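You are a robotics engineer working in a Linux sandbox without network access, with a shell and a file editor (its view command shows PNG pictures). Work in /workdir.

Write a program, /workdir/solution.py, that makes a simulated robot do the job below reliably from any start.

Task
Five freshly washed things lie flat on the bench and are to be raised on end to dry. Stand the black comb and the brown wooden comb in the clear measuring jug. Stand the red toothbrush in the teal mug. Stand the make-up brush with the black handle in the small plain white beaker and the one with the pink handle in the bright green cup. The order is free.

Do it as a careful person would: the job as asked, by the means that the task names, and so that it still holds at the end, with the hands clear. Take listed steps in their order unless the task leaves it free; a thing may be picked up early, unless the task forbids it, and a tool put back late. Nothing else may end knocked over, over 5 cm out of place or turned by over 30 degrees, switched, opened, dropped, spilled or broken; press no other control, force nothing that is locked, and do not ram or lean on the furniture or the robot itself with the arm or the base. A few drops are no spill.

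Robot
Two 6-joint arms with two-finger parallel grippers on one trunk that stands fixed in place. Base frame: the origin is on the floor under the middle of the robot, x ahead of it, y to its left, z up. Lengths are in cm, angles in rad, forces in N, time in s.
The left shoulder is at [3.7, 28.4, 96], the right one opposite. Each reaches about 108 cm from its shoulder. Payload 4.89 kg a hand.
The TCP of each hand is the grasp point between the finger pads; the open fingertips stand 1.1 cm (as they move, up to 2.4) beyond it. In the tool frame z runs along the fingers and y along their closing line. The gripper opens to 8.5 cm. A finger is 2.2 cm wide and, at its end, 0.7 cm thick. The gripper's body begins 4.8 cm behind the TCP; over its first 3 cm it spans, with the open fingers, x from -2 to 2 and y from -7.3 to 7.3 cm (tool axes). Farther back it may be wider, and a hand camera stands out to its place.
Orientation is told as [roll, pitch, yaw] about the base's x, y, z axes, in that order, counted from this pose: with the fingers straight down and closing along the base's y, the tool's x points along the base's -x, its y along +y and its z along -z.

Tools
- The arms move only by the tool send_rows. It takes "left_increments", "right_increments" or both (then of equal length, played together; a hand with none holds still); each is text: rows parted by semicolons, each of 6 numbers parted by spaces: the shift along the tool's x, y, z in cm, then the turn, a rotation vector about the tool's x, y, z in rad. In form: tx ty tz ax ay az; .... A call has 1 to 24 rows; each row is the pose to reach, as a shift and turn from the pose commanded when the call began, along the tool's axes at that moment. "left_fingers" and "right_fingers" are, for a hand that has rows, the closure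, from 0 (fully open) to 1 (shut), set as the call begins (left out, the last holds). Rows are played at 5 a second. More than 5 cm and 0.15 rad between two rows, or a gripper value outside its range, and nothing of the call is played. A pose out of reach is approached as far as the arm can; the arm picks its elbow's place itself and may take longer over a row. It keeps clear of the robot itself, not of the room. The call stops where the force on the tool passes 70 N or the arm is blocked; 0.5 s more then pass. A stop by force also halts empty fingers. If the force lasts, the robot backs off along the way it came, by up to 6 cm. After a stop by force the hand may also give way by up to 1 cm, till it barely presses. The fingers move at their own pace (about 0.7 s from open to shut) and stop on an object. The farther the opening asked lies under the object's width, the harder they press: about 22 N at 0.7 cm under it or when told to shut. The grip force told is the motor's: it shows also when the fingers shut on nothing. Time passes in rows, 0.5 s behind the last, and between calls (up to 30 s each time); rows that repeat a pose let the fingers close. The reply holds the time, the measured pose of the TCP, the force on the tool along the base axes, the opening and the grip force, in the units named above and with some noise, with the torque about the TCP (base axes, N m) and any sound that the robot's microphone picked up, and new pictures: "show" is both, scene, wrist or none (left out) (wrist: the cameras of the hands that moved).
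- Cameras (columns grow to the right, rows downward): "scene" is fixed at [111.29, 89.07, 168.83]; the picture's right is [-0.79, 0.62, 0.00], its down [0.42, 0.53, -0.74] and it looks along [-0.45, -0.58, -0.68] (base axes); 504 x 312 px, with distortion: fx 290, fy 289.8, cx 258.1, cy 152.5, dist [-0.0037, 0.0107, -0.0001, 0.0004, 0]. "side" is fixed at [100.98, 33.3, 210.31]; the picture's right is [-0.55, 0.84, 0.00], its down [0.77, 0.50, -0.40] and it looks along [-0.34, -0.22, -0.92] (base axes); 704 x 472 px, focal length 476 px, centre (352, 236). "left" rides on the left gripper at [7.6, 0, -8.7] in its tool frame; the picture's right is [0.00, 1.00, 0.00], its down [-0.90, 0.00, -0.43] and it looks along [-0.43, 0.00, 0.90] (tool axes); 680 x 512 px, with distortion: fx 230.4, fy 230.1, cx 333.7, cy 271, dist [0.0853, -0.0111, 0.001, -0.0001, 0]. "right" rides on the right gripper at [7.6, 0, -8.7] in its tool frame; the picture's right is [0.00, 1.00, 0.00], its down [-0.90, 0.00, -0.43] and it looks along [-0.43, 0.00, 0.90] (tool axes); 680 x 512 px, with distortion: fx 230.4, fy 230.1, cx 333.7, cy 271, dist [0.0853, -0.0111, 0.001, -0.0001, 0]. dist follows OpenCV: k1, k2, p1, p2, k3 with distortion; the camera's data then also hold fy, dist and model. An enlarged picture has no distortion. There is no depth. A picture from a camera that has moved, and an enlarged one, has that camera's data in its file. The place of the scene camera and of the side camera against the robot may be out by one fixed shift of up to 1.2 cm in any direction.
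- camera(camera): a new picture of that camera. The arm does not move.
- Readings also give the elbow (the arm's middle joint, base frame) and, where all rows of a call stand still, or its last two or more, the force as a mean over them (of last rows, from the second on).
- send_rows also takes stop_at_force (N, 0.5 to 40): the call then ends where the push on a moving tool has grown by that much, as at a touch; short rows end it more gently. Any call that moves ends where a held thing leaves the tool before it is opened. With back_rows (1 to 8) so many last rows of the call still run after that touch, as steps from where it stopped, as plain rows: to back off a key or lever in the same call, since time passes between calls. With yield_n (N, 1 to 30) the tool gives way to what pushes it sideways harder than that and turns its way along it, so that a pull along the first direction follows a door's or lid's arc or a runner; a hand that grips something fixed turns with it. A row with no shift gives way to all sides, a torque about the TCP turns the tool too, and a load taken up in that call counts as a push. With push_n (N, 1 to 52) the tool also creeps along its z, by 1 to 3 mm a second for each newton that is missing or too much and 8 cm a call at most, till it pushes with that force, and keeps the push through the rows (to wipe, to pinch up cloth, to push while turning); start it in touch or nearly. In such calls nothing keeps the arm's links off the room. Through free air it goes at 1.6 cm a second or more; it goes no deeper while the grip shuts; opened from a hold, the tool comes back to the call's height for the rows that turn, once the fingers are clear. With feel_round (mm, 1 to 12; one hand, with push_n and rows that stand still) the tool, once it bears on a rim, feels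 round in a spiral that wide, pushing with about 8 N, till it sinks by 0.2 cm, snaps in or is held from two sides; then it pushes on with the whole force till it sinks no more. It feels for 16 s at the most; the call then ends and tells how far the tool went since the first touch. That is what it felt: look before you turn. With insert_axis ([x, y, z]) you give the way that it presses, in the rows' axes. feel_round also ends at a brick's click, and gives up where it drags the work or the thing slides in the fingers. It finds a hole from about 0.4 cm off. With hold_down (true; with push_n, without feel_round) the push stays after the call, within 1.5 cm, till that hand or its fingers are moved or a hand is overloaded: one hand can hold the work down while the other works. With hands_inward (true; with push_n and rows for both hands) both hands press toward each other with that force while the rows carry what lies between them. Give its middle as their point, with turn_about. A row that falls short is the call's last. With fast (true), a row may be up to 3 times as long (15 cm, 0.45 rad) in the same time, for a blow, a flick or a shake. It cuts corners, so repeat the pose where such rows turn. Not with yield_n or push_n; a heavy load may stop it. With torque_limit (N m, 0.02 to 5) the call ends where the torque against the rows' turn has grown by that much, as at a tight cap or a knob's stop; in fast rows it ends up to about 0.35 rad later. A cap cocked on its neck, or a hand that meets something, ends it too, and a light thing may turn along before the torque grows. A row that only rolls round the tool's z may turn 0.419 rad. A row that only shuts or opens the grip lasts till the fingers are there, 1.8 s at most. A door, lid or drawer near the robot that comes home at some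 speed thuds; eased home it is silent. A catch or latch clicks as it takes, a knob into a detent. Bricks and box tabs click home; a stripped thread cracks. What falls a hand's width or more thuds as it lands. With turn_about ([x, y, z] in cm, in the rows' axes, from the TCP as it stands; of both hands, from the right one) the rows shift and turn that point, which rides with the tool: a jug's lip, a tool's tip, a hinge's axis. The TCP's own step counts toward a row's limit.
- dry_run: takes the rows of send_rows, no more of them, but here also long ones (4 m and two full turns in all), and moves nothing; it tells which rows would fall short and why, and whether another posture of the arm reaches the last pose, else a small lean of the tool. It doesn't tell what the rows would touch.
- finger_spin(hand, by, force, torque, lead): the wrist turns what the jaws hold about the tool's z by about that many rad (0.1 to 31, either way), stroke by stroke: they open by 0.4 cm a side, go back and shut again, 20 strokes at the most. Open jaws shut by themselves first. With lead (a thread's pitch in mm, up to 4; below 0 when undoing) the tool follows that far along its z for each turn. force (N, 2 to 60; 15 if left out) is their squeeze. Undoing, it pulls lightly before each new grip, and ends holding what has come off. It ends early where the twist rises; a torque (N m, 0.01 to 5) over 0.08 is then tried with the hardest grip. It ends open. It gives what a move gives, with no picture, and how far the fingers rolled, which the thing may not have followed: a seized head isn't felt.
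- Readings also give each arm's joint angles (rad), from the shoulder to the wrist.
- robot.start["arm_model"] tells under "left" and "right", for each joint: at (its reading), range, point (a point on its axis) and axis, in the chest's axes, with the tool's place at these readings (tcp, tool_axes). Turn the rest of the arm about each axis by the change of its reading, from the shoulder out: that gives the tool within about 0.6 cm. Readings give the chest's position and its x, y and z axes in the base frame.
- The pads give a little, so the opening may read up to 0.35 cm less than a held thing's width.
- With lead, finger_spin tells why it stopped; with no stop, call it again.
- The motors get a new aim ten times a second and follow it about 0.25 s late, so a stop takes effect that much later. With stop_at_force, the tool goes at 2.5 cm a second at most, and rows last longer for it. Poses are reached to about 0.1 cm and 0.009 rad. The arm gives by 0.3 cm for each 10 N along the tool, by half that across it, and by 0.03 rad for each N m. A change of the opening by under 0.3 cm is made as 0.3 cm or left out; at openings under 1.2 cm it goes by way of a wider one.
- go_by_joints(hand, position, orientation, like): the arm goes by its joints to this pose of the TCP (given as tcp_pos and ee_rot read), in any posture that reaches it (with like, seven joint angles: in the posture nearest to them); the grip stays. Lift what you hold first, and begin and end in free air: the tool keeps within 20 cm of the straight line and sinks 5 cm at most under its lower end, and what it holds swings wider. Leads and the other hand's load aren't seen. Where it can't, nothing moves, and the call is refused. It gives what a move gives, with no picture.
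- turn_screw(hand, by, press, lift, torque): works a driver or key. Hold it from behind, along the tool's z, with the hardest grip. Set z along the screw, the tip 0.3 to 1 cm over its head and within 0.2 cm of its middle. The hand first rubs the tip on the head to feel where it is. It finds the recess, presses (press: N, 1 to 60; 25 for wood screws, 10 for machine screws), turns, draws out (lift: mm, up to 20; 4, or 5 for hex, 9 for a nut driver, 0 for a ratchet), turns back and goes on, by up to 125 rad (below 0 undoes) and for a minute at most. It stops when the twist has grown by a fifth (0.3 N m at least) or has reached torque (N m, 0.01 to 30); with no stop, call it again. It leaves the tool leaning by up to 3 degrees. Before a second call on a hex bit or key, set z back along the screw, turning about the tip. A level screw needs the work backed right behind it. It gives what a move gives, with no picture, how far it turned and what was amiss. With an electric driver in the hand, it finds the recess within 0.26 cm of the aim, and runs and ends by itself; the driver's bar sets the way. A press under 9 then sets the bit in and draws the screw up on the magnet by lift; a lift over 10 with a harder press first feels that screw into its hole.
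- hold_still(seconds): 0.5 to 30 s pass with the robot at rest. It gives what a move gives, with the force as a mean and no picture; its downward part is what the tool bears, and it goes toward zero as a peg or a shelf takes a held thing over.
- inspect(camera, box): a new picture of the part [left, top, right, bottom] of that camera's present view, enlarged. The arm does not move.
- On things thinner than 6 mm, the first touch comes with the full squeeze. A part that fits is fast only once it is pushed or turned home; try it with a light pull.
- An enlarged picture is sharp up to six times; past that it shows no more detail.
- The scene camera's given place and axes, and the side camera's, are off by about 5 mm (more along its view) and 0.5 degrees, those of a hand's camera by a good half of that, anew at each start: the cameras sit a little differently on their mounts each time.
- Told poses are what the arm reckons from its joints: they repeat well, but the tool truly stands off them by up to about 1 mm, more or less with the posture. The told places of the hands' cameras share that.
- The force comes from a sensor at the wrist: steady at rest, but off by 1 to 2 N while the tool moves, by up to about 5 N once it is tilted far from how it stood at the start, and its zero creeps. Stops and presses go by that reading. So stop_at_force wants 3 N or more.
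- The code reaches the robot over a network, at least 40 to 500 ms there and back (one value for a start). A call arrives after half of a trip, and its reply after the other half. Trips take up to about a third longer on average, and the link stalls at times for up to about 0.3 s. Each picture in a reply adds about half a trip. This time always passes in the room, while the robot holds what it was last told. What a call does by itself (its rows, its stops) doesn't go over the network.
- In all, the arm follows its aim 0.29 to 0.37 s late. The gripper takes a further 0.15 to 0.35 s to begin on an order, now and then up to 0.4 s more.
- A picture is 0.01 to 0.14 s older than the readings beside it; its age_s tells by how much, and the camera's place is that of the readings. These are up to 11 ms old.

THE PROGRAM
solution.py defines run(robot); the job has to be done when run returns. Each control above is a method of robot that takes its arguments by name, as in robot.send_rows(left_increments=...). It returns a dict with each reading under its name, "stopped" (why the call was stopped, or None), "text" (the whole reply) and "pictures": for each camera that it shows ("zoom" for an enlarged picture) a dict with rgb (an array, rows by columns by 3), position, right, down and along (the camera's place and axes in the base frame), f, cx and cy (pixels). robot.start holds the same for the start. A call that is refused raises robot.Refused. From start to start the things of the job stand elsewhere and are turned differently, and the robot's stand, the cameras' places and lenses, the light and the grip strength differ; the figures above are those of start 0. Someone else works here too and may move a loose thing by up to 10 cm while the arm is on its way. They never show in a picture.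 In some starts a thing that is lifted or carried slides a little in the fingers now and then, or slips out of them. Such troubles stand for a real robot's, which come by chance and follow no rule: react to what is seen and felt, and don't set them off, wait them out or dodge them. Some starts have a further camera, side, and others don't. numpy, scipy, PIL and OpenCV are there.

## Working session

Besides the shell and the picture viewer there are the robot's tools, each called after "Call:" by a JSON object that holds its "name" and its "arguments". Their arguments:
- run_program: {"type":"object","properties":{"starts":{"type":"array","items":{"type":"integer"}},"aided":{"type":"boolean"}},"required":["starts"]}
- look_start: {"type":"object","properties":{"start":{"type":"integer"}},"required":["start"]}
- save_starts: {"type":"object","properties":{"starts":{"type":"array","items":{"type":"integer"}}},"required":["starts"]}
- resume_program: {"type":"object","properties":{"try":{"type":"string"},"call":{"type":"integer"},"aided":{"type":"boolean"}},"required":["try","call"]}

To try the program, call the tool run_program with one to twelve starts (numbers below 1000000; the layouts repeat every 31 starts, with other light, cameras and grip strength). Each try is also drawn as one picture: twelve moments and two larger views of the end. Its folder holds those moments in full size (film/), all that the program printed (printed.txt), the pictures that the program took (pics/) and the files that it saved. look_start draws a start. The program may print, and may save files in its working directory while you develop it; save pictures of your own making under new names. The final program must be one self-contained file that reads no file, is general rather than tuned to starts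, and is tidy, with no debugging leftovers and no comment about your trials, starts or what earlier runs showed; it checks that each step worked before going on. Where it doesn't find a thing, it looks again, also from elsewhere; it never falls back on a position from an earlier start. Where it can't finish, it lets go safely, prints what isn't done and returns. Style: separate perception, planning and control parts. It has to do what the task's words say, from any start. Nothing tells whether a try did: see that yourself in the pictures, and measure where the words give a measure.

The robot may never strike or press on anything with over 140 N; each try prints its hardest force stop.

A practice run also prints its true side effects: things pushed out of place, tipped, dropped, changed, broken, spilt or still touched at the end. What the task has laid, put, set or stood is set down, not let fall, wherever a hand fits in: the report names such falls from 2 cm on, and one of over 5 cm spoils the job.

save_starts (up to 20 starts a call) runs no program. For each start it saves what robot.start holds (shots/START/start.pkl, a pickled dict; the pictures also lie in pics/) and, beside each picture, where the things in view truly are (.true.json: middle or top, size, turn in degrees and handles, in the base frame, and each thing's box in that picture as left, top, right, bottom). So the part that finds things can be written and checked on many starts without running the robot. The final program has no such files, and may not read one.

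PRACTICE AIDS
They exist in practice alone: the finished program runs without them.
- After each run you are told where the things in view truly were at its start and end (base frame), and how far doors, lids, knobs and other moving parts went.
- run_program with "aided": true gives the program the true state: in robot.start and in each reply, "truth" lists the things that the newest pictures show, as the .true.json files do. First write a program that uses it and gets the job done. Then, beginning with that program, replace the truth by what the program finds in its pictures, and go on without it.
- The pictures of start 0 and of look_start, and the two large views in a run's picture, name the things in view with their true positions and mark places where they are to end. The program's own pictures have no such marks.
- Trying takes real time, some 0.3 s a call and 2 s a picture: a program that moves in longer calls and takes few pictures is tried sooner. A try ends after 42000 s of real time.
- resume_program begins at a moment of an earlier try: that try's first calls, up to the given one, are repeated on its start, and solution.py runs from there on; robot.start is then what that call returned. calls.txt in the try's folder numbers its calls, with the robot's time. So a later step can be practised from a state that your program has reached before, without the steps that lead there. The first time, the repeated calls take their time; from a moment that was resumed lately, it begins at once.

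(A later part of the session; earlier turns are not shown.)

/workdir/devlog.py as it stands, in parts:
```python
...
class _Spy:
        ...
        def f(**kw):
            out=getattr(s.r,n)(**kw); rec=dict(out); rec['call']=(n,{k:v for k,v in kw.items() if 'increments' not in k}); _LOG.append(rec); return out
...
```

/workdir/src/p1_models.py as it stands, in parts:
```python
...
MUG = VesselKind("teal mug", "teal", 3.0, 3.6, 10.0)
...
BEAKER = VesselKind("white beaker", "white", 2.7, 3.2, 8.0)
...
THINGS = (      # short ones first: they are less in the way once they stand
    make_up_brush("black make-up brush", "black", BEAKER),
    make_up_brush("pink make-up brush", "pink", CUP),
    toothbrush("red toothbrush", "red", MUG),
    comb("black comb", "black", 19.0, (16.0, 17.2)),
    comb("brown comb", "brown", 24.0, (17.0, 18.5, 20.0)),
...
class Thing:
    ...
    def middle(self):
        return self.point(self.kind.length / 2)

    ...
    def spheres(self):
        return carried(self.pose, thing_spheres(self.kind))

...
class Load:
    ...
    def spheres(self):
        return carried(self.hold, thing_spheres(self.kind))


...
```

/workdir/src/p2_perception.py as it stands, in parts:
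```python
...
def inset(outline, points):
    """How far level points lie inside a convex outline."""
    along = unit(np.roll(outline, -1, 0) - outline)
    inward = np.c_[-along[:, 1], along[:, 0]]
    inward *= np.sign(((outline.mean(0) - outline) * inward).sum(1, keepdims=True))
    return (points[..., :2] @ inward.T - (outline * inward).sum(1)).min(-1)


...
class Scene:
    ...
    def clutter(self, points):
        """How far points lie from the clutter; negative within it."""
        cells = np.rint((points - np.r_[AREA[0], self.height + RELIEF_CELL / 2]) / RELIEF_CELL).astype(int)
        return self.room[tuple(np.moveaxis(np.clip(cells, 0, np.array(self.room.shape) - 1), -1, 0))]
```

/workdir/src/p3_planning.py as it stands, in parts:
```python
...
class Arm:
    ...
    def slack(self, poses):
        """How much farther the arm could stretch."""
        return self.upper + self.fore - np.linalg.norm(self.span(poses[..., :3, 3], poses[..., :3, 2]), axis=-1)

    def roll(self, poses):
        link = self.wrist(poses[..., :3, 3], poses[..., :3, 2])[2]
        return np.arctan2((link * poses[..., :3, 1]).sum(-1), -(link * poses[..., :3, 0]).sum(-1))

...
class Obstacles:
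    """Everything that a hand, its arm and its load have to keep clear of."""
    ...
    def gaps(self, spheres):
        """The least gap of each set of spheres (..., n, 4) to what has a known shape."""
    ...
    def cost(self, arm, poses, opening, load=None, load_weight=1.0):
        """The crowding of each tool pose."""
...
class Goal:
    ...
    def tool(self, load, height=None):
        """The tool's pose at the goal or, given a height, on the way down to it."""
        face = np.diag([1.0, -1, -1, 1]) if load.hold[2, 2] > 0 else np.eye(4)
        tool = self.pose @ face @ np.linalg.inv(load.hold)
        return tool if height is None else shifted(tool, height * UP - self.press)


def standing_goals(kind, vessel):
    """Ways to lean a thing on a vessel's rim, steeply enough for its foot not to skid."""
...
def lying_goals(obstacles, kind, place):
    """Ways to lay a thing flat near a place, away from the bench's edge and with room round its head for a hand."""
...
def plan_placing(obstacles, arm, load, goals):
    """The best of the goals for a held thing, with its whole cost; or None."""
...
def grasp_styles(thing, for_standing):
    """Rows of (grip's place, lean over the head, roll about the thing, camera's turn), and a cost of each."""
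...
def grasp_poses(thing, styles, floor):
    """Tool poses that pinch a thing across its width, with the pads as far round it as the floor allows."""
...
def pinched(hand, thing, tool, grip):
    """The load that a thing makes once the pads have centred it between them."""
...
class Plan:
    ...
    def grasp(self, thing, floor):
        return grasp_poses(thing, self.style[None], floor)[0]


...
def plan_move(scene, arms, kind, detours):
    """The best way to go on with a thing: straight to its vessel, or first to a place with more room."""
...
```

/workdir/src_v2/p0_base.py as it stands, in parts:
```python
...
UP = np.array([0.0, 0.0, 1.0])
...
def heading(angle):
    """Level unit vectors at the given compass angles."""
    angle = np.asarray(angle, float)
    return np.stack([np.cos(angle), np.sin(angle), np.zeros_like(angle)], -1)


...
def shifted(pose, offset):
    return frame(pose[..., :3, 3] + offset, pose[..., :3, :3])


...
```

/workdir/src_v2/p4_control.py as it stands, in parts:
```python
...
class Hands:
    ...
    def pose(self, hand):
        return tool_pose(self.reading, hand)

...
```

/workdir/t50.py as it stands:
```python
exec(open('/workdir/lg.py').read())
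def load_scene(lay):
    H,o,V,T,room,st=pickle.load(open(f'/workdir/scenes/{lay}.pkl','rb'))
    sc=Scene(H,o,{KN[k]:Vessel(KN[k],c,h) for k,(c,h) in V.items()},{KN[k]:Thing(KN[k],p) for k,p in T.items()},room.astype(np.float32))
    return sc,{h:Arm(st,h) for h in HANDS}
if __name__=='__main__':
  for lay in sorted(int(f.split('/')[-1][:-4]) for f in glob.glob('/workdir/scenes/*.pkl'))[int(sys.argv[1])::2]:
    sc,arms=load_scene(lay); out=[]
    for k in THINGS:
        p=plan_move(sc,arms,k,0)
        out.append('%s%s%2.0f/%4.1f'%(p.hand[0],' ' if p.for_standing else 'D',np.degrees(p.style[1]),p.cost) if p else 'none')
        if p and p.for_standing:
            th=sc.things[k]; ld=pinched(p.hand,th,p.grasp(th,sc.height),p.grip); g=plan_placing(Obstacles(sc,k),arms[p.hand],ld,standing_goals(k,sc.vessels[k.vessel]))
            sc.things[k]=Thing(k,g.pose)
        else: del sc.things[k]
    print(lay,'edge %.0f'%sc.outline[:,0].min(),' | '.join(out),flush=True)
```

```bash
cd /workdir && cat > t55.py <<'E'
import sys; part=int(sys.argv[1]); N=int(sys.argv[2]); sys.argv=['x']
from t50 import *
rng=np.random.default_rng(part+10); lays=sorted(int(f.split('/')[-1][:-4]) for f in glob.glob('/workdir/scenes/*.pkl'))
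t0=time.time(); n=0; nd=0
while time.time()-t0<N:
    lay=rng.choice(lays); sc,arms=load_scene(lay); i=rng.integers(5); k=THINGS[i]
    for q in THINGS[:i]:
        g=standing_goals(q,sc.vessels[q.vessel]); j=np.argmin(g.cost+rng.random(len(g.cost))*.01+3*np.linalg.norm(g.pose[:,:2,0]-[.2,-.05],axis=1)); sc.things[q]=Thing(q,g.pose[j])
    off=heading(rng.uniform(0,7))*rng.uniform(4,10); what='thing' if rng.random()<0.7 else 'vessel'
    if what=='thing':
        th=Thing(k,shifted(sc.things[k].pose,off)); S=th.spheres()
        if Obstacles(sc,k).gaps(S)<0.3 or (sc.clutter(S[:,:3])-S[:,3]).min()<0.3 or inset(sc.outline,S[:,:3]).min()<1: continue
        sc.things[k]=th; at=th.middle
    else:
        if i==4: continue
        v=sc.vessels.pop(k.vessel); v=replace(v,centre=v.centre+off); S=np.array([np.r_[v.centre+UP*z,v.kind.rim] for z in (1,4)])
        if Obstacles(sc).gaps(S)<0.3 or (sc.clutter(S[:,:3])-S[:,3]).min()<0.3 or inset(sc.outline,S[:,:3]).min()<v.kind.base: continue
        sc.vessels[k.vessel]=v; at=v.centre
    n+=1; seq=[]; ok=False
    for det in range(3):
        p=plan_move(sc,arms,k,det)
        if not p: seq.append('NONE'); break
        seq.append('%s%s%.0f'%(p.hand[0],'' if p.for_standing else 'D',p.cost))
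        if p.for_standing: ok=p.cost<16; break
        if p.cost>14: seq.append('!')
        th=sc.things[k]; ld=pinched(p.hand,th,p.grasp(th,sc.height),p.grip); ob=Obstacles(sc,k)
        g=plan_placing(ob,arms[p.hand],ld,lying_goals(ob,k,th.middle)); sc.things[k]=Thing(k,g.tool(ld)@ld.hold); seq.append('(%.0f)'%np.linalg.norm(sc.things[k].middle-th.middle))
    nd+=len(seq)>1
    if not ok or '!' in seq or len(seq)>3: print(lay,k.name[:8],what,off[:2].round(1),'at',at[:2].round(),' '.join(seq),flush=True)
print('cases',n,'detours',nd)
E
(python3 t55.py 0 540 > a.txt 2>&1 &) ; timeout 570 python3 t55.py 1 540 > b.txt 2>&1; sleep 8; cat a.txt b.txt
```

```text
12 black ma thing [6.7 0.5] at [ 88. -16.] rD29 ! (17) r5
10 black ma thing [ 6.8 -3.4] at [88. -9.] r37
14 black ma thing [-2.9 -5.1] at [ 88. -11.] rD9 (32) rD3 (22) r9
1 black ma thing [6.8 0.8] at [ 98. -10.] rD35 ! (8) r6
12 black ma thing [1.6 4.6] at [ 83. -11.] r17
5 black ma thing [ 7.4 -0.9] at [ 94. -17.] rD39 ! (12) r5
12 black ma thing [ 6.9 -3.1] at [ 88. -19.] rD27 ! (17) r5
28 black ma thing [ 7.9 -6. ] at [ 99. -17.] r20
19 black ma thing [ 6.9 -3.9] at [ 88. -15.] r26
5 black ma thing [ 7.1 -1.7] at [ 93. -18.] NONE
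24 black ma thing [ 7.3 -5.9] at [ 99. -17.] r23
24 black ma thing [ 7.4 -2.2] at [ 99. -13.] NONE
13 black ma thing [ 7.1 -2.2] at [ 98. -19.] NONE
1 black ma thing [ 7.4 -4.6] at [ 99. -16.] rD23 ! (13) r5
cases 1428 detours 147
25 red toot thing [ 5.8 -3.7] at [ 90. -65.] rD3 (6) rD2 (0) rD2 (0)
23 black ma thing [ 7.2 -5.2] at [ 93. -21.] rD15 ! (13) r5
11 black ma thing [6.8 1.6] at [ 88. -10.] r35
14 black ma thing [ 1.5 -4.2] at [ 93. -10.] rD11 (32) rD3 (6) r5
14 black ma vessel [-3.9 -8.9] at [ 69. -10.] lD6 (9) rD5 (0) rD5 (0)
15 black ma thing [ 6.9 -0.6] at [ 88. -12.] r40
3 black ma thing [ 7.3 -3.4] at [ 89. -14.] r26
cases 1468 detours 157
```

```bash
cd /workdir && cat > t56.py <<'E'
import sys; sys.argv=['x']
from t50 import *
def show(sc,arms,k):
    for det in range(3):
        th=sc.things[k]; ob=Obstacles(sc,k); st,lk=grasp_styles(th,True); T=grasp_poses(th,st,sc.height)
        print('at',th.middle.round(1),'heading',np.degrees(np.arctan2(th.pose[1,0],th.pose[0,0])).round())
        for h,a in arms.items():
            for cam in (0,1):
                m=((st[:,3]>0)==cam)&(st[:,2]==0); pl=[plan_placing(ob,a,pinched(h,th,t,s[0]),standing_goals(k,sc.vessels[k.vessel])) for t,s in zip(T[m],st[m])]
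                print('  ',h,cam,'slack',a.slack(T[m]).round(),'roll',a.roll(T[m])[3].round(1),'obst',ob.cost(a,T[m],2.5).round(),'place',[p and round(float(p.cost)) for p in pl])
        p=plan_move(sc,arms,k,det)
        if p.for_standing or det==1: break
        ld=pinched(p.hand,th,p.grasp(th,sc.height),p.grip); g=plan_placing(ob,arms[p.hand],ld,lying_goals(ob,k,th.middle)); sc.things[k]=Thing(k,g.tool(ld)@ld.hold)
sc,arms=load_scene(25); k=THINGS[2]; del sc.things[THINGS[0]],sc.things[THINGS[1]]
sc.things[k]=Thing(k,shifted(sc.things[k].pose,np.array([5.8,-3.7,0]))); print(sc.vessels[MUG].centre); show(sc,arms,k)
sc,arms=load_scene(14); k=THINGS[0]; sc.vessels[BEAKER].centre+=[-3.9,-8.9,0]; print({v.kind.name:v.centre.round() for v in sc.vessels.values()}); show(sc,arms,k)
E
python3 t56.py
```

```text
[ 79.4  -43.05  86.03]
at [ 90.  -65.   86.5] heading -87.0
   left 0 slack [-48. -53. -56. -59. -62. -65.] roll 0.6 obst [1. 0. 0. 0. 0. 1.] place [None, None, None, None, None, None]
   left 1 slack [-48. -53. -56. -59. -62. -65.] roll -2.6 obst [1. 0. 0. 0. 0. 1.] place [None, None, None, None, None, None]
   right 0 slack [ 2.  0. -1. -3. -5. -6.] roll 0.9 obst [1. 0. 0. 0. 0. 1.] place [None, 7, 4, 3, 2, 2]
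   right 1 slack [ 2.  0. -1. -3. -5. -6.] roll -2.3 obst [1. 0. 0. 0. 0. 1.] place [None, 7, 4, 3, 2, 2]
at [ 86.  -69.   86.6] heading -60.0
   left 0 slack [-50. -55. -59. -63. -67. -70.] roll 0.2 obst [1. 0. 0. 0. 0. 1.] place [None, None, None, None, None, None]
   left 1 slack [-50. -55. -59. -63. -67. -70.] roll -3.0 obst [1. 0. 0. 0. 0. 1.] place [None, None, None, None, None, None]
   right 0 slack [  3.  -1.  -4.  -7. -10. -13.] roll 0.4 obst [1. 0. 0. 0. 0. 1.] place [None, 7, 4, 3, 2, 2]
   right 1 slack [  3.  -1.  -4.  -7. -10. -13.] roll -2.7 obst [1. 0. 0. 0. 0. 1.] place [None, 7, 4, 3, 2, 2]
{'teal mug': array([ 78., -32.,  86.]), 'bright green cup': array([ 82., -12.,  86.]), 'white beaker': array([ 69., -10.,  86.]), 'clear measuring jug': array([75., 14., 86.])}
at [91.3 -6.3 86.9] heading -85.0
   left 0 slack [ -8. -11. -14. -16. -18. -20.] roll 0.9 obst [ 9. 18. 19. 24. 24. 21.] place [None, 12, 7, 5, 4, 4]
   left 1 slack [ -8. -11. -14. -16. -18. -20.] roll -2.2 obst [ 9. 18. 21. 28. 30. 24.] place [None, 12, 7, 5, 4, 4]
   right 0 slack [-1.  1.  1.  2.  3.  3.] roll 1.6 obst [ 9. 18. 19. 24. 24. 21.] place [None, 12, 7, 5, 4, 4]
   right 1 slack [-1.  1.  1.  2.  3.  3.] roll -1.6 obst [ 9. 18. 21. 28. 30. 24.] place [None, 12, 7, 5, 4, 4]
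at [83.3 -2.3 87. ] heading 0.0
   left 0 slack [  0.  -5.  -8. -12. -15. -18.] roll -0.3 obst [3. 1. 1. 0. 0. 1.] place [None, 12, 8, 5, 4, 4]
   left 1 slack [  0.  -5.  -8. -12. -15. -18.] roll 2.9 obst [3. 1. 1. 0. 1. 2.] place [None, 12, 8, 5, 4, 4]
   right 0 slack [  2.  -3.  -7. -10. -13. -17.] roll 0.2 obst [3. 1. 1. 0. 0. 1.] place [None, 12, 8, 5, 4, 4]
   right 1 slack [  2.  -3.  -7. -10. -13. -17.] roll -2.9 obst [3. 1. 1. 0. 1. 2.] place [None, 12, 8, 5, 4, 4]
```

```bash
cd /workdir && ls && wc -l src/*.py
```

```text
a.txt
b.txt
ba.py
build.py
col.py
dev.py
devlog.py
e1.py
e10.py
e11.py
e12.py
e13.py
e2.py
e3.py
e4.py
e5.py
e6.py
e7.py
e8.py
e9.py
ed.py
faults.py
fin.py
final_v2.py
lg.py
m1.png
m2.png
m_s.png
m_side0.png
m_side1.png
m_w.png
meas.py
mont.py
pics
probe_exp.py
probe_exp2.py
runs
scenes
shots
solution.py
src
src_v1
src_v2
start0
t10.py
t11.py
t12.py
t13.py
t14.py
t15.py
t16.py
t17.py
t18.py
t19.py
t2.py
t20.py
t21.py
t22.py
t23.py
t24.py
t25.py
t26.py
t27.py
t28.py
t29.py
t3.py
t30.py
t31.py
t32.py
t33.py
t34.py
t35.py
t36.py
t37.py
t38.py
t39.py
t4.py
t40.py
t41.py
t42.py
t43.py
t44.py
t45.py
t46.py
t47.py
t48.py
t49.py
t5.py
t50.py
t51.py
t52.py
t53.py
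t54.py
t55.py
t56.py
t6.py
t7.py
t8.py
t9.py
tab.py
tp.py
v.png
   77 src/p0_base.py
  227 src/p1_models.py
  760 src/p2_perception.py
  383 src/p3_planning.py
   82 src/p4_control.py
  454 src/p5_job.py
 1983 total
```

```bash
cd /workdir && cat src/p3_planning.py
```

```text
# ======================================================================================
# Planning
# ======================================================================================

ROLL_LIMIT = 2.9            # of the last joint, either way
TILT_LIMIT = np.radians(68)  # of the tool from straight down
FAR = 5.0                   # gaps beyond this do not matter
HOVER = 9.0                 # how far back along the fingers a grasp is begun
JAW_PLAY = 1.7              # how much wider than a thing the jaws stand open
OVER_RIM = 2.5              # how high over the rim a foot waits before it goes in
DETOUR = 9.0                # the cost of laying a thing down elsewhere to take it anew
ROOMY, CRAMPED = 2.0, 9.0   # the crowding of a way that is well clear, and of one that is not taken
HOPELESS = 40.0             # a plan that costs more than this is not carried out


class Arm:
    """One arm with its elbow up; its measures come from the robot's own model."""

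    def __init__(self, start, hand):
        model = start["arm_model"][hand]
        base, _, _, elbow, wrist, fork, flange, tcp = np.array([*model["point"], model["tcp"]])
        _, across, _, _, _, link, pointing = np.array(model["axis"])
        self.base = base + start["chest position"]
        self.upper = np.linalg.norm(np.cross(elbow - base, across))
        self.fore = np.linalg.norm(wrist - elbow)
        self.offset = (fork - base) @ across
        self.link = abs((flange - fork) @ link)
        self.hand = abs((tcp - fork) @ pointing)

    def wrist(self, positions, pointing):
        """The wrist's centre and the directions of the shoulder's axis and of the wrist's link."""
        centre = positions - self.hand * pointing
        x, y, _ = np.moveaxis(centre - self.base, -1, 0)
        bearing = np.arctan2(y, x) - np.arcsin(self.offset / np.maximum(np.hypot(x, y), 20))
        across = heading(bearing + np.pi / 2)
        return centre, across, unit(np.cross(pointing, across))

    def span(self, positions, pointing):
        """The line from the shoulder to the forearm's end."""
        centre, across, link = self.wrist(positions, pointing)
        return centre - self.link * link - self.offset * across - self.base

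    def slack(self, poses):
        """How much farther the arm could stretch."""
        return self.upper + self.fore - np.linalg.norm(self.span(poses[..., :3, 3], poses[..., :3, 2]), axis=-1)

    def roll(self, poses):
        link = self.wrist(poses[..., :3, 3], poses[..., :3, 2])[2]
        return np.arctan2((link * poses[..., :3, 1]).sum(-1), -(link * poses[..., :3, 0]).sum(-1))

    def poses(self, positions, pointing, roll):
        """Tool poses from the fingers' direction and the last joint's angle."""
        link = self.wrist(positions, pointing)[2]
        x = -(np.cos(roll)[..., None] * link + np.sin(roll)[..., None] * np.cross(pointing, link))
        return frame(positions, np.stack([x, np.cross(pointing, x), pointing], -1))

    def within_reach(self, poses):
        """The poses, drawn level toward the shoulder where the arm would be stretched out."""
        span = self.span(poses[..., :3, 3], poses[..., :3, 2])
        most = np.sqrt(np.maximum((self.upper + self.fore - 0.7) ** 2 - span[..., 2:] ** 2, 0))
        level = span * [1, 1, 0]
        return shifted(poses, -unit(level) * np.maximum(np.linalg.norm(level, axis=-1, keepdims=True) - most, 0))

    def strain(self, poses):
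        """A cost that rises steeply toward the ends of the arm's range."""
        tilt = np.arccos(np.clip(-poses[..., 2, 2], -1, 1))
        margins = [self.slack(poses) - 0.5, (ROLL_LIMIT - abs(self.roll(poses))) / 0.08, (TILT_LIMIT - tilt) / 0.15]
        return sum(np.where(margin < 0, 1e3, 3 * np.exp(-abs(margin))) for margin in margins)

    def spheres(self, poses):
        """Spheres that fill the arm, from the shoulder to the wrist."""
        pointing = poses[..., :3, 2]
        centre, across, link = self.wrist(poses[..., :3, 3], pointing)
        span = self.span(poses[..., :3, 3], pointing)
        length = np.linalg.norm(span, axis=-1, keepdims=True)
        along = np.minimum((length ** 2 + self.upper ** 2 - self.fore ** 2) / (2 * length), self.upper)
        elbow = self.base + unit(span) * along + np.cross(unit(span), across) * np.sqrt(self.upper ** 2 - along ** 2)
        end, fork = self.base + span, centre - self.link * link
        return np.concatenate([chain(self.base + self.offset * across, elbow + self.offset * across, 6.5, 6),
                               chain(elbow, end, 4.5, 9), chain(end - 0.15 * (fork - end), fork, 4.4, 4),
                               chain(fork - 2 * link, centre, 4.4, 4),
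                               chain(centre - 2 * pointing, centre + 7 * pointing, 4.3, 3)], -2)


def body_spheres(arm, pose, opening):
    """Spheres that fill an arm and its hand."""
    return np.vstack([arm.spheres(pose), carried(pose, hand_spheres(opening))])


def wall_distance(vessel, points):
    """How far points lie from a vessel's wall."""
    kind = vessel.kind
    radius = np.linalg.norm(points[..., :2] - vessel.centre[:2], axis=-1) - kind.base + kind.wall / 2
    rise, flare = points[..., 2] - vessel.centre[2], kind.rim - kind.base
    share = np.clip((radius * flare + rise * kind.height) / (flare ** 2 + kind.height ** 2), 0, 1)
    return np.hypot(radius - share * flare, rise - share * kind.height) - kind.wall / 2


class Obstacles:
    """Everything that a hand, its arm and its load have to keep clear of."""

    def __init__(self, scene, but=None, more=()):
        self.scene = scene
        self.groups = [vessel.fittings() for vessel in scene.vessels.values() if vessel.handles]
        self.groups += [thing.spheres() for thing in scene.things.values() if thing.kind is not but]
        self.groups += list(more)

    def gaps(self, spheres):
        """The least gap of each set of spheres (..., n, 4) to what has a known shape."""
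        centres, radii = spheres[..., :3], spheres[..., 3]
        gaps = np.full(radii.shape, FAR)
        for vessel in self.scene.vessels.values():
            gaps = np.minimum(gaps, wall_distance(vessel, centres) - radii)
        for group in self.groups:
            low, high = (group[:, :3] - group[:, 3:]).min(0), (group[:, :3] + group[:, 3:]).max(0)
            near = np.maximum(low - centres, centres - high).max(-1) < gaps + radii
            gaps[near] = np.minimum(gaps[near], (cdist(centres[near], group[:, :3]) - group[:, 3]).min(1) - radii[near])
        return gaps.min(-1)

    def crowding(self, spheres, grounded=False):
        """A cost of being near things. The clutter's shape is only roughly known, so it counts softly."""
        cost = 10 * np.exp(-self.gaps(spheres) / 0.6)
        cost += 6 * np.exp(-np.minimum((self.scene.clutter(spheres[..., :3]) - spheres[..., 3]).min(-1), FAR) / 0.8)
        if not grounded:
            cost += 10 * np.exp(-((spheres[..., 2] - spheres[..., 3]).min(-1) - self.scene.height) / 0.4)
        return cost

    def wariness(self, poses):
        """A cost of going again where a hand has bumped into something or shut on nothing."""
        knuckles = backed(poses, 4)[..., :3, 3]
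        return sum((15 * np.exp(-(np.linalg.norm(knuckles - backed(bump, 4)[:3, 3], axis=-1) / 2.5) ** 2)
                    for bump in self.scene.bumps), np.zeros(poses.shape[:-2]))

    def cost(self, arm, poses, opening, load=None, load_weight=1.0):
        """The crowding of each tool pose."""
        cost = self.crowding(carried(poses, pad_spheres(opening)), grounded=True)
        for spheres in (carried(poses, gripper_spheres(opening)), carried(poses, CAMERA_SPHERES), arm.spheres(poses)):
            cost += self.crowding(spheres)
        if load:
            cost += load_weight * self.crowding(carried(poses, load.spheres()), grounded=True)
        return cost


def route(obstacles, arm, start, goal, opening, load=None):
    """A path of tool poses that goes up, across and down, as low as is well clear; and its crowding."""
    ends = np.array([start, goal])
    share = np.r_[np.zeros(8), np.linspace(0, 1, 40), np.ones(8)]
    lifted = np.r_[np.linspace(0, 1, 8, endpoint=False), np.ones(40), np.linspace(1, 0, 9)[1:]]
    blend = np.c_[1 - share, share]
    direct, pointing, roll = blend @ ends[:, :3, 3], unit(blend @ ends[:, :3, 2]), blend @ arm.roll(ends)
    options = []
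    for extra in (None, 0, 4, 8, 13, 19, 26):
        rise = 0 if extra is None else lifted * (ends[:, 2, 3].max() + extra - direct[:, 2])
        path = arm.within_reach(arm.poses(direct + np.multiply.outer(rise, UP), pointing, roll))
        path[[0, -1]] = ends
        crowding = obstacles.cost(arm, path, opening, load)
        added = np.max(crowding - np.where(share < 0.5, crowding[0], crowding[-1]) * (1 - lifted))
        options.append((10 * added + 0.1 * np.max(rise) + crowding.mean(), added, path))
        if added < 0.1:
            break
    _, added, path = min(options, key=lambda option: option[0])
    return path, added


def backed(poses, distance):
    """The poses drawn back along the fingers."""
    return shifted(poses, -distance * poses[..., :3, 2])


# ---- Where to put a thing ------------------------------------------------------------

@dataclass
class Goal:
    """A pose, or a stack of poses, to bring a thing to: down from entry above it, then across by press."""
    pose: np.ndarray
    press: np.ndarray
    cost: np.ndarray
    entry: float

    def __getitem__(self, index):
        return Goal(self.pose[index], self.press[index], self.cost[index], self.entry)

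    def tool(self, load, height=None):
        """The tool's pose at the goal or, given a height, on the way down to it."""
        face = np.diag([1.0, -1, -1, 1]) if load.hold[2, 2] > 0 else np.eye(4)
        tool = self.pose @ face @ np.linalg.inv(load.hold)
        return tool if height is None else shifted(tool, height * UP - self.press)


def standing_goals(kind, vessel):
    """Ways to lean a thing on a vessel's rim, steeply enough for its foot not to skid."""
    shape = vessel.kind
    spins = [0] if kind.flat else [0, -0.4, 0.4, -0.8, 0.8]
    bearing, lean, spin, gap = combos(compass(15), np.radians([10, 13, 16, 19]), spins, [0.2, 0.9]).T
    out, depth = heading(bearing), shape.height - shape.floor
    foot = shape.rim - shape.wall - 0.8 - depth * np.tan(lean)
    poses = leaning_poses(kind, vessel, np.c_[out[:, :2] * foot[:, None], bearing, spin, gap])
    cost = 3 * gap + (spin / 0.6) ** 2 + 15 * abs(lean - np.radians(11))
    return Goal(poses, out * (np.maximum(foot, 0.6) * (gap < 0.5))[:, None], cost, depth + OVER_RIM)


def lying_goals(obstacles, kind, place):
    """Ways to lay a thing flat near a place, away from the bench's edge and with room round its head for a hand."""
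    scene = obstacles.scene
    x, y, angle = combos(np.arange(-32, 33, 4), np.arange(-32, 33, 4), compass(30)).T
    rows = np.c_[x + place[0], y + place[1], 0 * x + scene.height + kind.level + 0.1, angle, 0 * x + kind.slope]
    poses = lying_poses(kind, rows, 1)
    margin = inset(scene.outline, transform(poses, np.array([[0, 0, 0], [kind.length, 0, 0]]))).min(1)
    good = margin > 4
    head = kind.grips[0]
    room = np.vstack([chain([0, 0, 0], [kind.length, 0, 0], 2.5, 8), chain([head + 4, -5, 9], [head + 4, 5, 9], 4, 3)])
    cost = obstacles.crowding(carried(poses[good], room), grounded=True)
    cost += (0.06 * np.hypot(x, y) + 10 * np.exp(-margin.clip(0) / 5))[good]
    return Goal(poses[good], np.zeros((good.sum(), 3)), cost, 3.0)[np.argsort(cost)[:300]]


def plan_placing(obstacles, arm, load, goals):
    """The best of the goals for a held thing, with its whole cost; or None."""
    def strain(goals):
        return np.max([arm.strain(goals.tool(load, height)) for height in (None, goals.entry)], 0) \
            + arm.strain(arm.within_reach(backed(goals.tool(load), HOVER)))

    def crowding_there(goals):
        down = np.array([goals.tool(load, height) for height in np.linspace(0, goals.entry, 7)])
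        return obstacles.cost(arm, goals.tool(load), load.width + JAW_PLAY) + obstacles.wariness(down).max(0) / 2

    def crowding_on_the_way(goals):
        down = np.array([goals.tool(load, height) for height in np.linspace(0, goals.entry, 5)])
        away = np.array([backed(goals.tool(load), distance) for distance in (3, 6, HOVER)])
        return obstacles.cost(arm, down, load.width, load, 0.3).max(0) \
            + obstacles.cost(arm, away, load.width + JAW_PLAY).max(0)

    for added, kept in ((strain, 300), (crowding_there, 40), (crowding_on_the_way, 1)):
        if not len(goals.cost):
            return None
        goals = replace(goals, cost=goals.cost + added(goals))
        goals = goals[np.argsort(goals.cost)[:min(kept, (goals.cost < HOPELESS).sum())]]
    return goals[0] if len(goals.cost) else None


# ---- How to take a thing -------------------------------------------------------------

def grasp_styles(thing, for_standing):
    """Rows of (grip's place, lean over the head, roll about the thing, camera's turn), and a cost of each."""
    kind = thing.kind
    if abs(thing.pose[2, 0]) > 0.6:
        rolls = [0, 180] if kind.flat else np.arange(-180, 180, 30)
    else:
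        rolls = np.arange(-kind.roll, kind.roll + 1, 6)
    if for_standing:
        grips, leans = kind.grips, [0, 12, 20, 28, 36, 44]
    else:
        pad = np.array([-1.3, 0, 1.3])
        grips = [x for x in np.arange(1.5, kind.length - 1.4, 1.5) if np.ptp(kind.width(x + pad)) < 0.4]
        leans = [-45, -30, -15, 0, 15, 30, 45]
    rows = combos(grips, np.radians(leans), np.radians(rolls), [0, np.pi])
    grip, lean, roll, camera = rows.T
    cost = (roll / 0.17) ** 2 * (abs(thing.pose[2, 0]) <= 0.6)
    if for_standing:
        return rows, cost + ((lean - 0.48) / 0.3) ** 2 + 2.5 * (camera > 0)
    return rows, cost + (lean / 0.6) ** 2 + ((grip - kind.length / 2) / 5) ** 2


def grasp_poses(thing, styles, floor):
    """Tool poses that pinch a thing across its width, with the pads as far round it as the floor allows."""
    kind, (grip, lean, roll, camera) = thing.kind, styles.T
    along = thing.pose[:3, 0]
    side = thing.pose[:3, 1] * (1 if thing.pose[2, 2] > 0 else -1) if kind.flat else unit(np.cross(UP, along))
    axes = np.stack([along, side, np.cross(along, side)], -1) @ turn(roll[:, None] * [1, 0, 0]) \
        @ turn(lean[:, None] * [0, 1, 0]) @ TOOL_DOWN @ turn(camera[:, None] * UP)
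    width = kind.width(grip)
    overhang = abs(axes[:, 2, 0]) * PAD_HALF_WIDTH + abs(axes[:, 2, 1]) * ((width + JAW_PLAY) / 2 + PAD_THICKNESS)
    depth = np.minimum((thing.point(grip)[:, 2] - floor - overhang) / np.maximum(-axes[:, 2, 2], 0.1), 1.0)
    half = PAD_HALF_WIDTH / np.cos(lean)
    covered = np.clip((depth + 0.2) / np.maximum(abs(np.sin(lean)), 1e-3), -half, half)
    centres = thing.point(grip + np.sign(lean) * (covered - half) / 2)
    centres += np.outer(np.mean(kind.edges(grip), 0), thing.pose[:3, 1])
    return frame(centres - axes[:, :, 2] * (fingertip(width) - depth)[:, None], axes)


def lowest_pad(tool, opening):
    corners = combos([-1, 1], [-1, 1], [1]) * [PAD_HALF_WIDTH, opening / 2 + PAD_THICKNESS, fingertip(opening)]
    return transform(tool, corners)[:, 2].min()


def pinched(hand, thing, tool, grip):
    """The load that a thing makes once the pads have centred it between them."""
    kind, hold = thing.kind, np.linalg.inv(tool) @ thing.pose
    along = unit(hold[:3, 0] * [1, 0, 1])
    across = np.array([0, np.sign(hold[1, 1] if kind.flat else -along[0]), 0])
    foot = (hold[:3, 3] + grip * hold[:3, 0]) * [1, 0, 1] - grip * along - np.mean(kind.edges(grip)) * across
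    axes = np.stack([along, across, np.cross(along, across)], -1)
    return Load(hand, kind, frame(foot, axes), float(kind.width(grip)))


@dataclass
class Plan:
    hand: str
    style: np.ndarray       # a row of grasp_styles
    for_standing: bool      # else the thing is only moved to a place with more room
    cost: float

    @property
    def grip(self):
        return self.style[0]

    def grasp(self, thing, floor):
        return grasp_poses(thing, self.style[None], floor)[0]


def plan_grasp(obstacles, arms, thing, goals, for_standing):
    """The hand and grasp that serve best both to take a thing and to bring it to a goal, or None."""
    floor = obstacles.scene.height
    styles, liking = grasp_styles(thing, for_standing)
    tools, widths = grasp_poses(thing, styles, floor), thing.kind.width(styles[:, 0])
    stages = np.array([backed(tools, distance) for distance in (0, 3, 6, HOVER)])
    liking += obstacles.wariness(stages).max(0)
    plans = []
    for hand, arm in arms.items():
        cost = liking + arm.strain(stages[:2]).max(0) + 1e3 * (abs(arm.roll(stages[-1])) > ROLL_LIMIT)
        for width in np.unique(widths[cost < HOPELESS]):
            these = (widths == width) & (cost < HOPELESS)
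            cost[these] += obstacles.cost(arm, arm.within_reach(stages[:, these]), width + JAW_PLAY).max(0)
        plans += [Plan(hand, styles[i], for_standing, cost[i]) for i in np.flatnonzero(cost < HOPELESS)]
    best = None
    for plan in sorted(plans, key=lambda plan: plan.cost)[:24]:
        if best and plan.cost + goals.cost.min() + 1 > best.cost:
            break
        load = pinched(plan.hand, thing, plan.grasp(thing, floor), plan.grip)
        goal = plan_placing(obstacles, arms[plan.hand], load, goals)
        if goal and plan.cost + goal.cost < (best.cost if best else HOPELESS):
            best = replace(plan, cost=plan.cost + goal.cost)
    return best


def plan_move(scene, arms, kind, detours):
    """The best way to go on with a thing: straight to its vessel, or first to a place with more room."""
    thing, obstacles = scene.things[kind], Obstacles(scene, kind)
    direct = plan_grasp(obstacles, arms, thing, standing_goals(kind, scene.vessels[kind.vessel]), True)
    margin = DETOUR * (1 + detours)
    if direct and direct.cost < margin + 3:
        return direct
    detour = plan_grasp(obstacles, arms, thing, lying_goals(obstacles, kind, thing.middle), False)
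    return detour if not direct or (detour and detour.cost + margin < direct.cost) else direct


# ---- Where to feel and look from -----------------------------------------------------

def plan_probe(obstacles, arm, opening):
    """A tool pose whose pads rest on a bare and roomy part of the bench."""
    scene = obstacles.scene
    places = level_grid(3.0, scene.height + fingertip(opening)).reshape(-1, 3)
    poses = frame(places[inset(scene.outline, places) > 5], TOOL_DOWN)
    poses = poses[arm.slack(poses) > 3]
    aside = abs(poses[:, 1, 3] - arm.base[1])
    return poses[np.argmin(obstacles.cost(arm, poses, opening) + arm.strain(poses) + 0.002 * aside)]


def plan_looks(obstacles, arm, target, screens, eyes=(), facing=UP * 0):
    """A few roomy tool poses, each after its cost, whose camera sees a point past the screening spheres.

    They keep away from eyes that have looked already, and look along the line of facing if they can.
    """
    bearing, pitch, distance, roll = combos(compass(20), np.radians([38, 52, 66, 80]),
                                            [28, 35, 43], [-1.5, 0, 1.5]).T
    sight = heading(bearing) * np.cos(pitch)[:, None] - UP * np.sin(pitch)[:, None]
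    eye = target - distance[:, None] * sight
    poses = arm.poses(eye - CAMERA_PLACE[2] * sight, sight, roll)
    poses = shifted(poses, eye - transform(poses, CAMERA_PLACE[None])[:, 0])
    cost = arm.strain(poses) + ((pitch - 0.95) / 0.4) ** 2 + (distance - 28) / 8 + 0.2 * abs(roll)
    cost += 6 * (np.linalg.norm(facing) - abs(sight @ facing)) + np.maximum(abs(eye[:, 1] - arm.base[1]) - 55, 0) / 4
    for used in eyes:
        cost += 12 * np.exp(-(np.linalg.norm(eye - used, axis=1) / 16) ** 2)
    good = np.argsort(cost)[:200]
    poses, cost = poses[good], cost[good]
    for spheres in (carried(poses, hand_spheres(JAW_MAX)), arm.spheres(poses)):
        cost += obstacles.crowding(spheres + [0, 0, 0, 2.5])
    if len(screens):
        lines = chain(eye[good], target - 7 * sight[good], 0, 12)[..., :3]
        gaps = (cdist(lines.reshape(-1, 3), screens[:, :3]) - screens[:, 3]).reshape(len(good), -1).min(1)
        cost += 6 * ramp(gaps, 5, 0)
    return [(cost[i], poses[i]) for i in peaks(eye[good], -cost, 5, 8.0) if cost[i] < HOPELESS]
```

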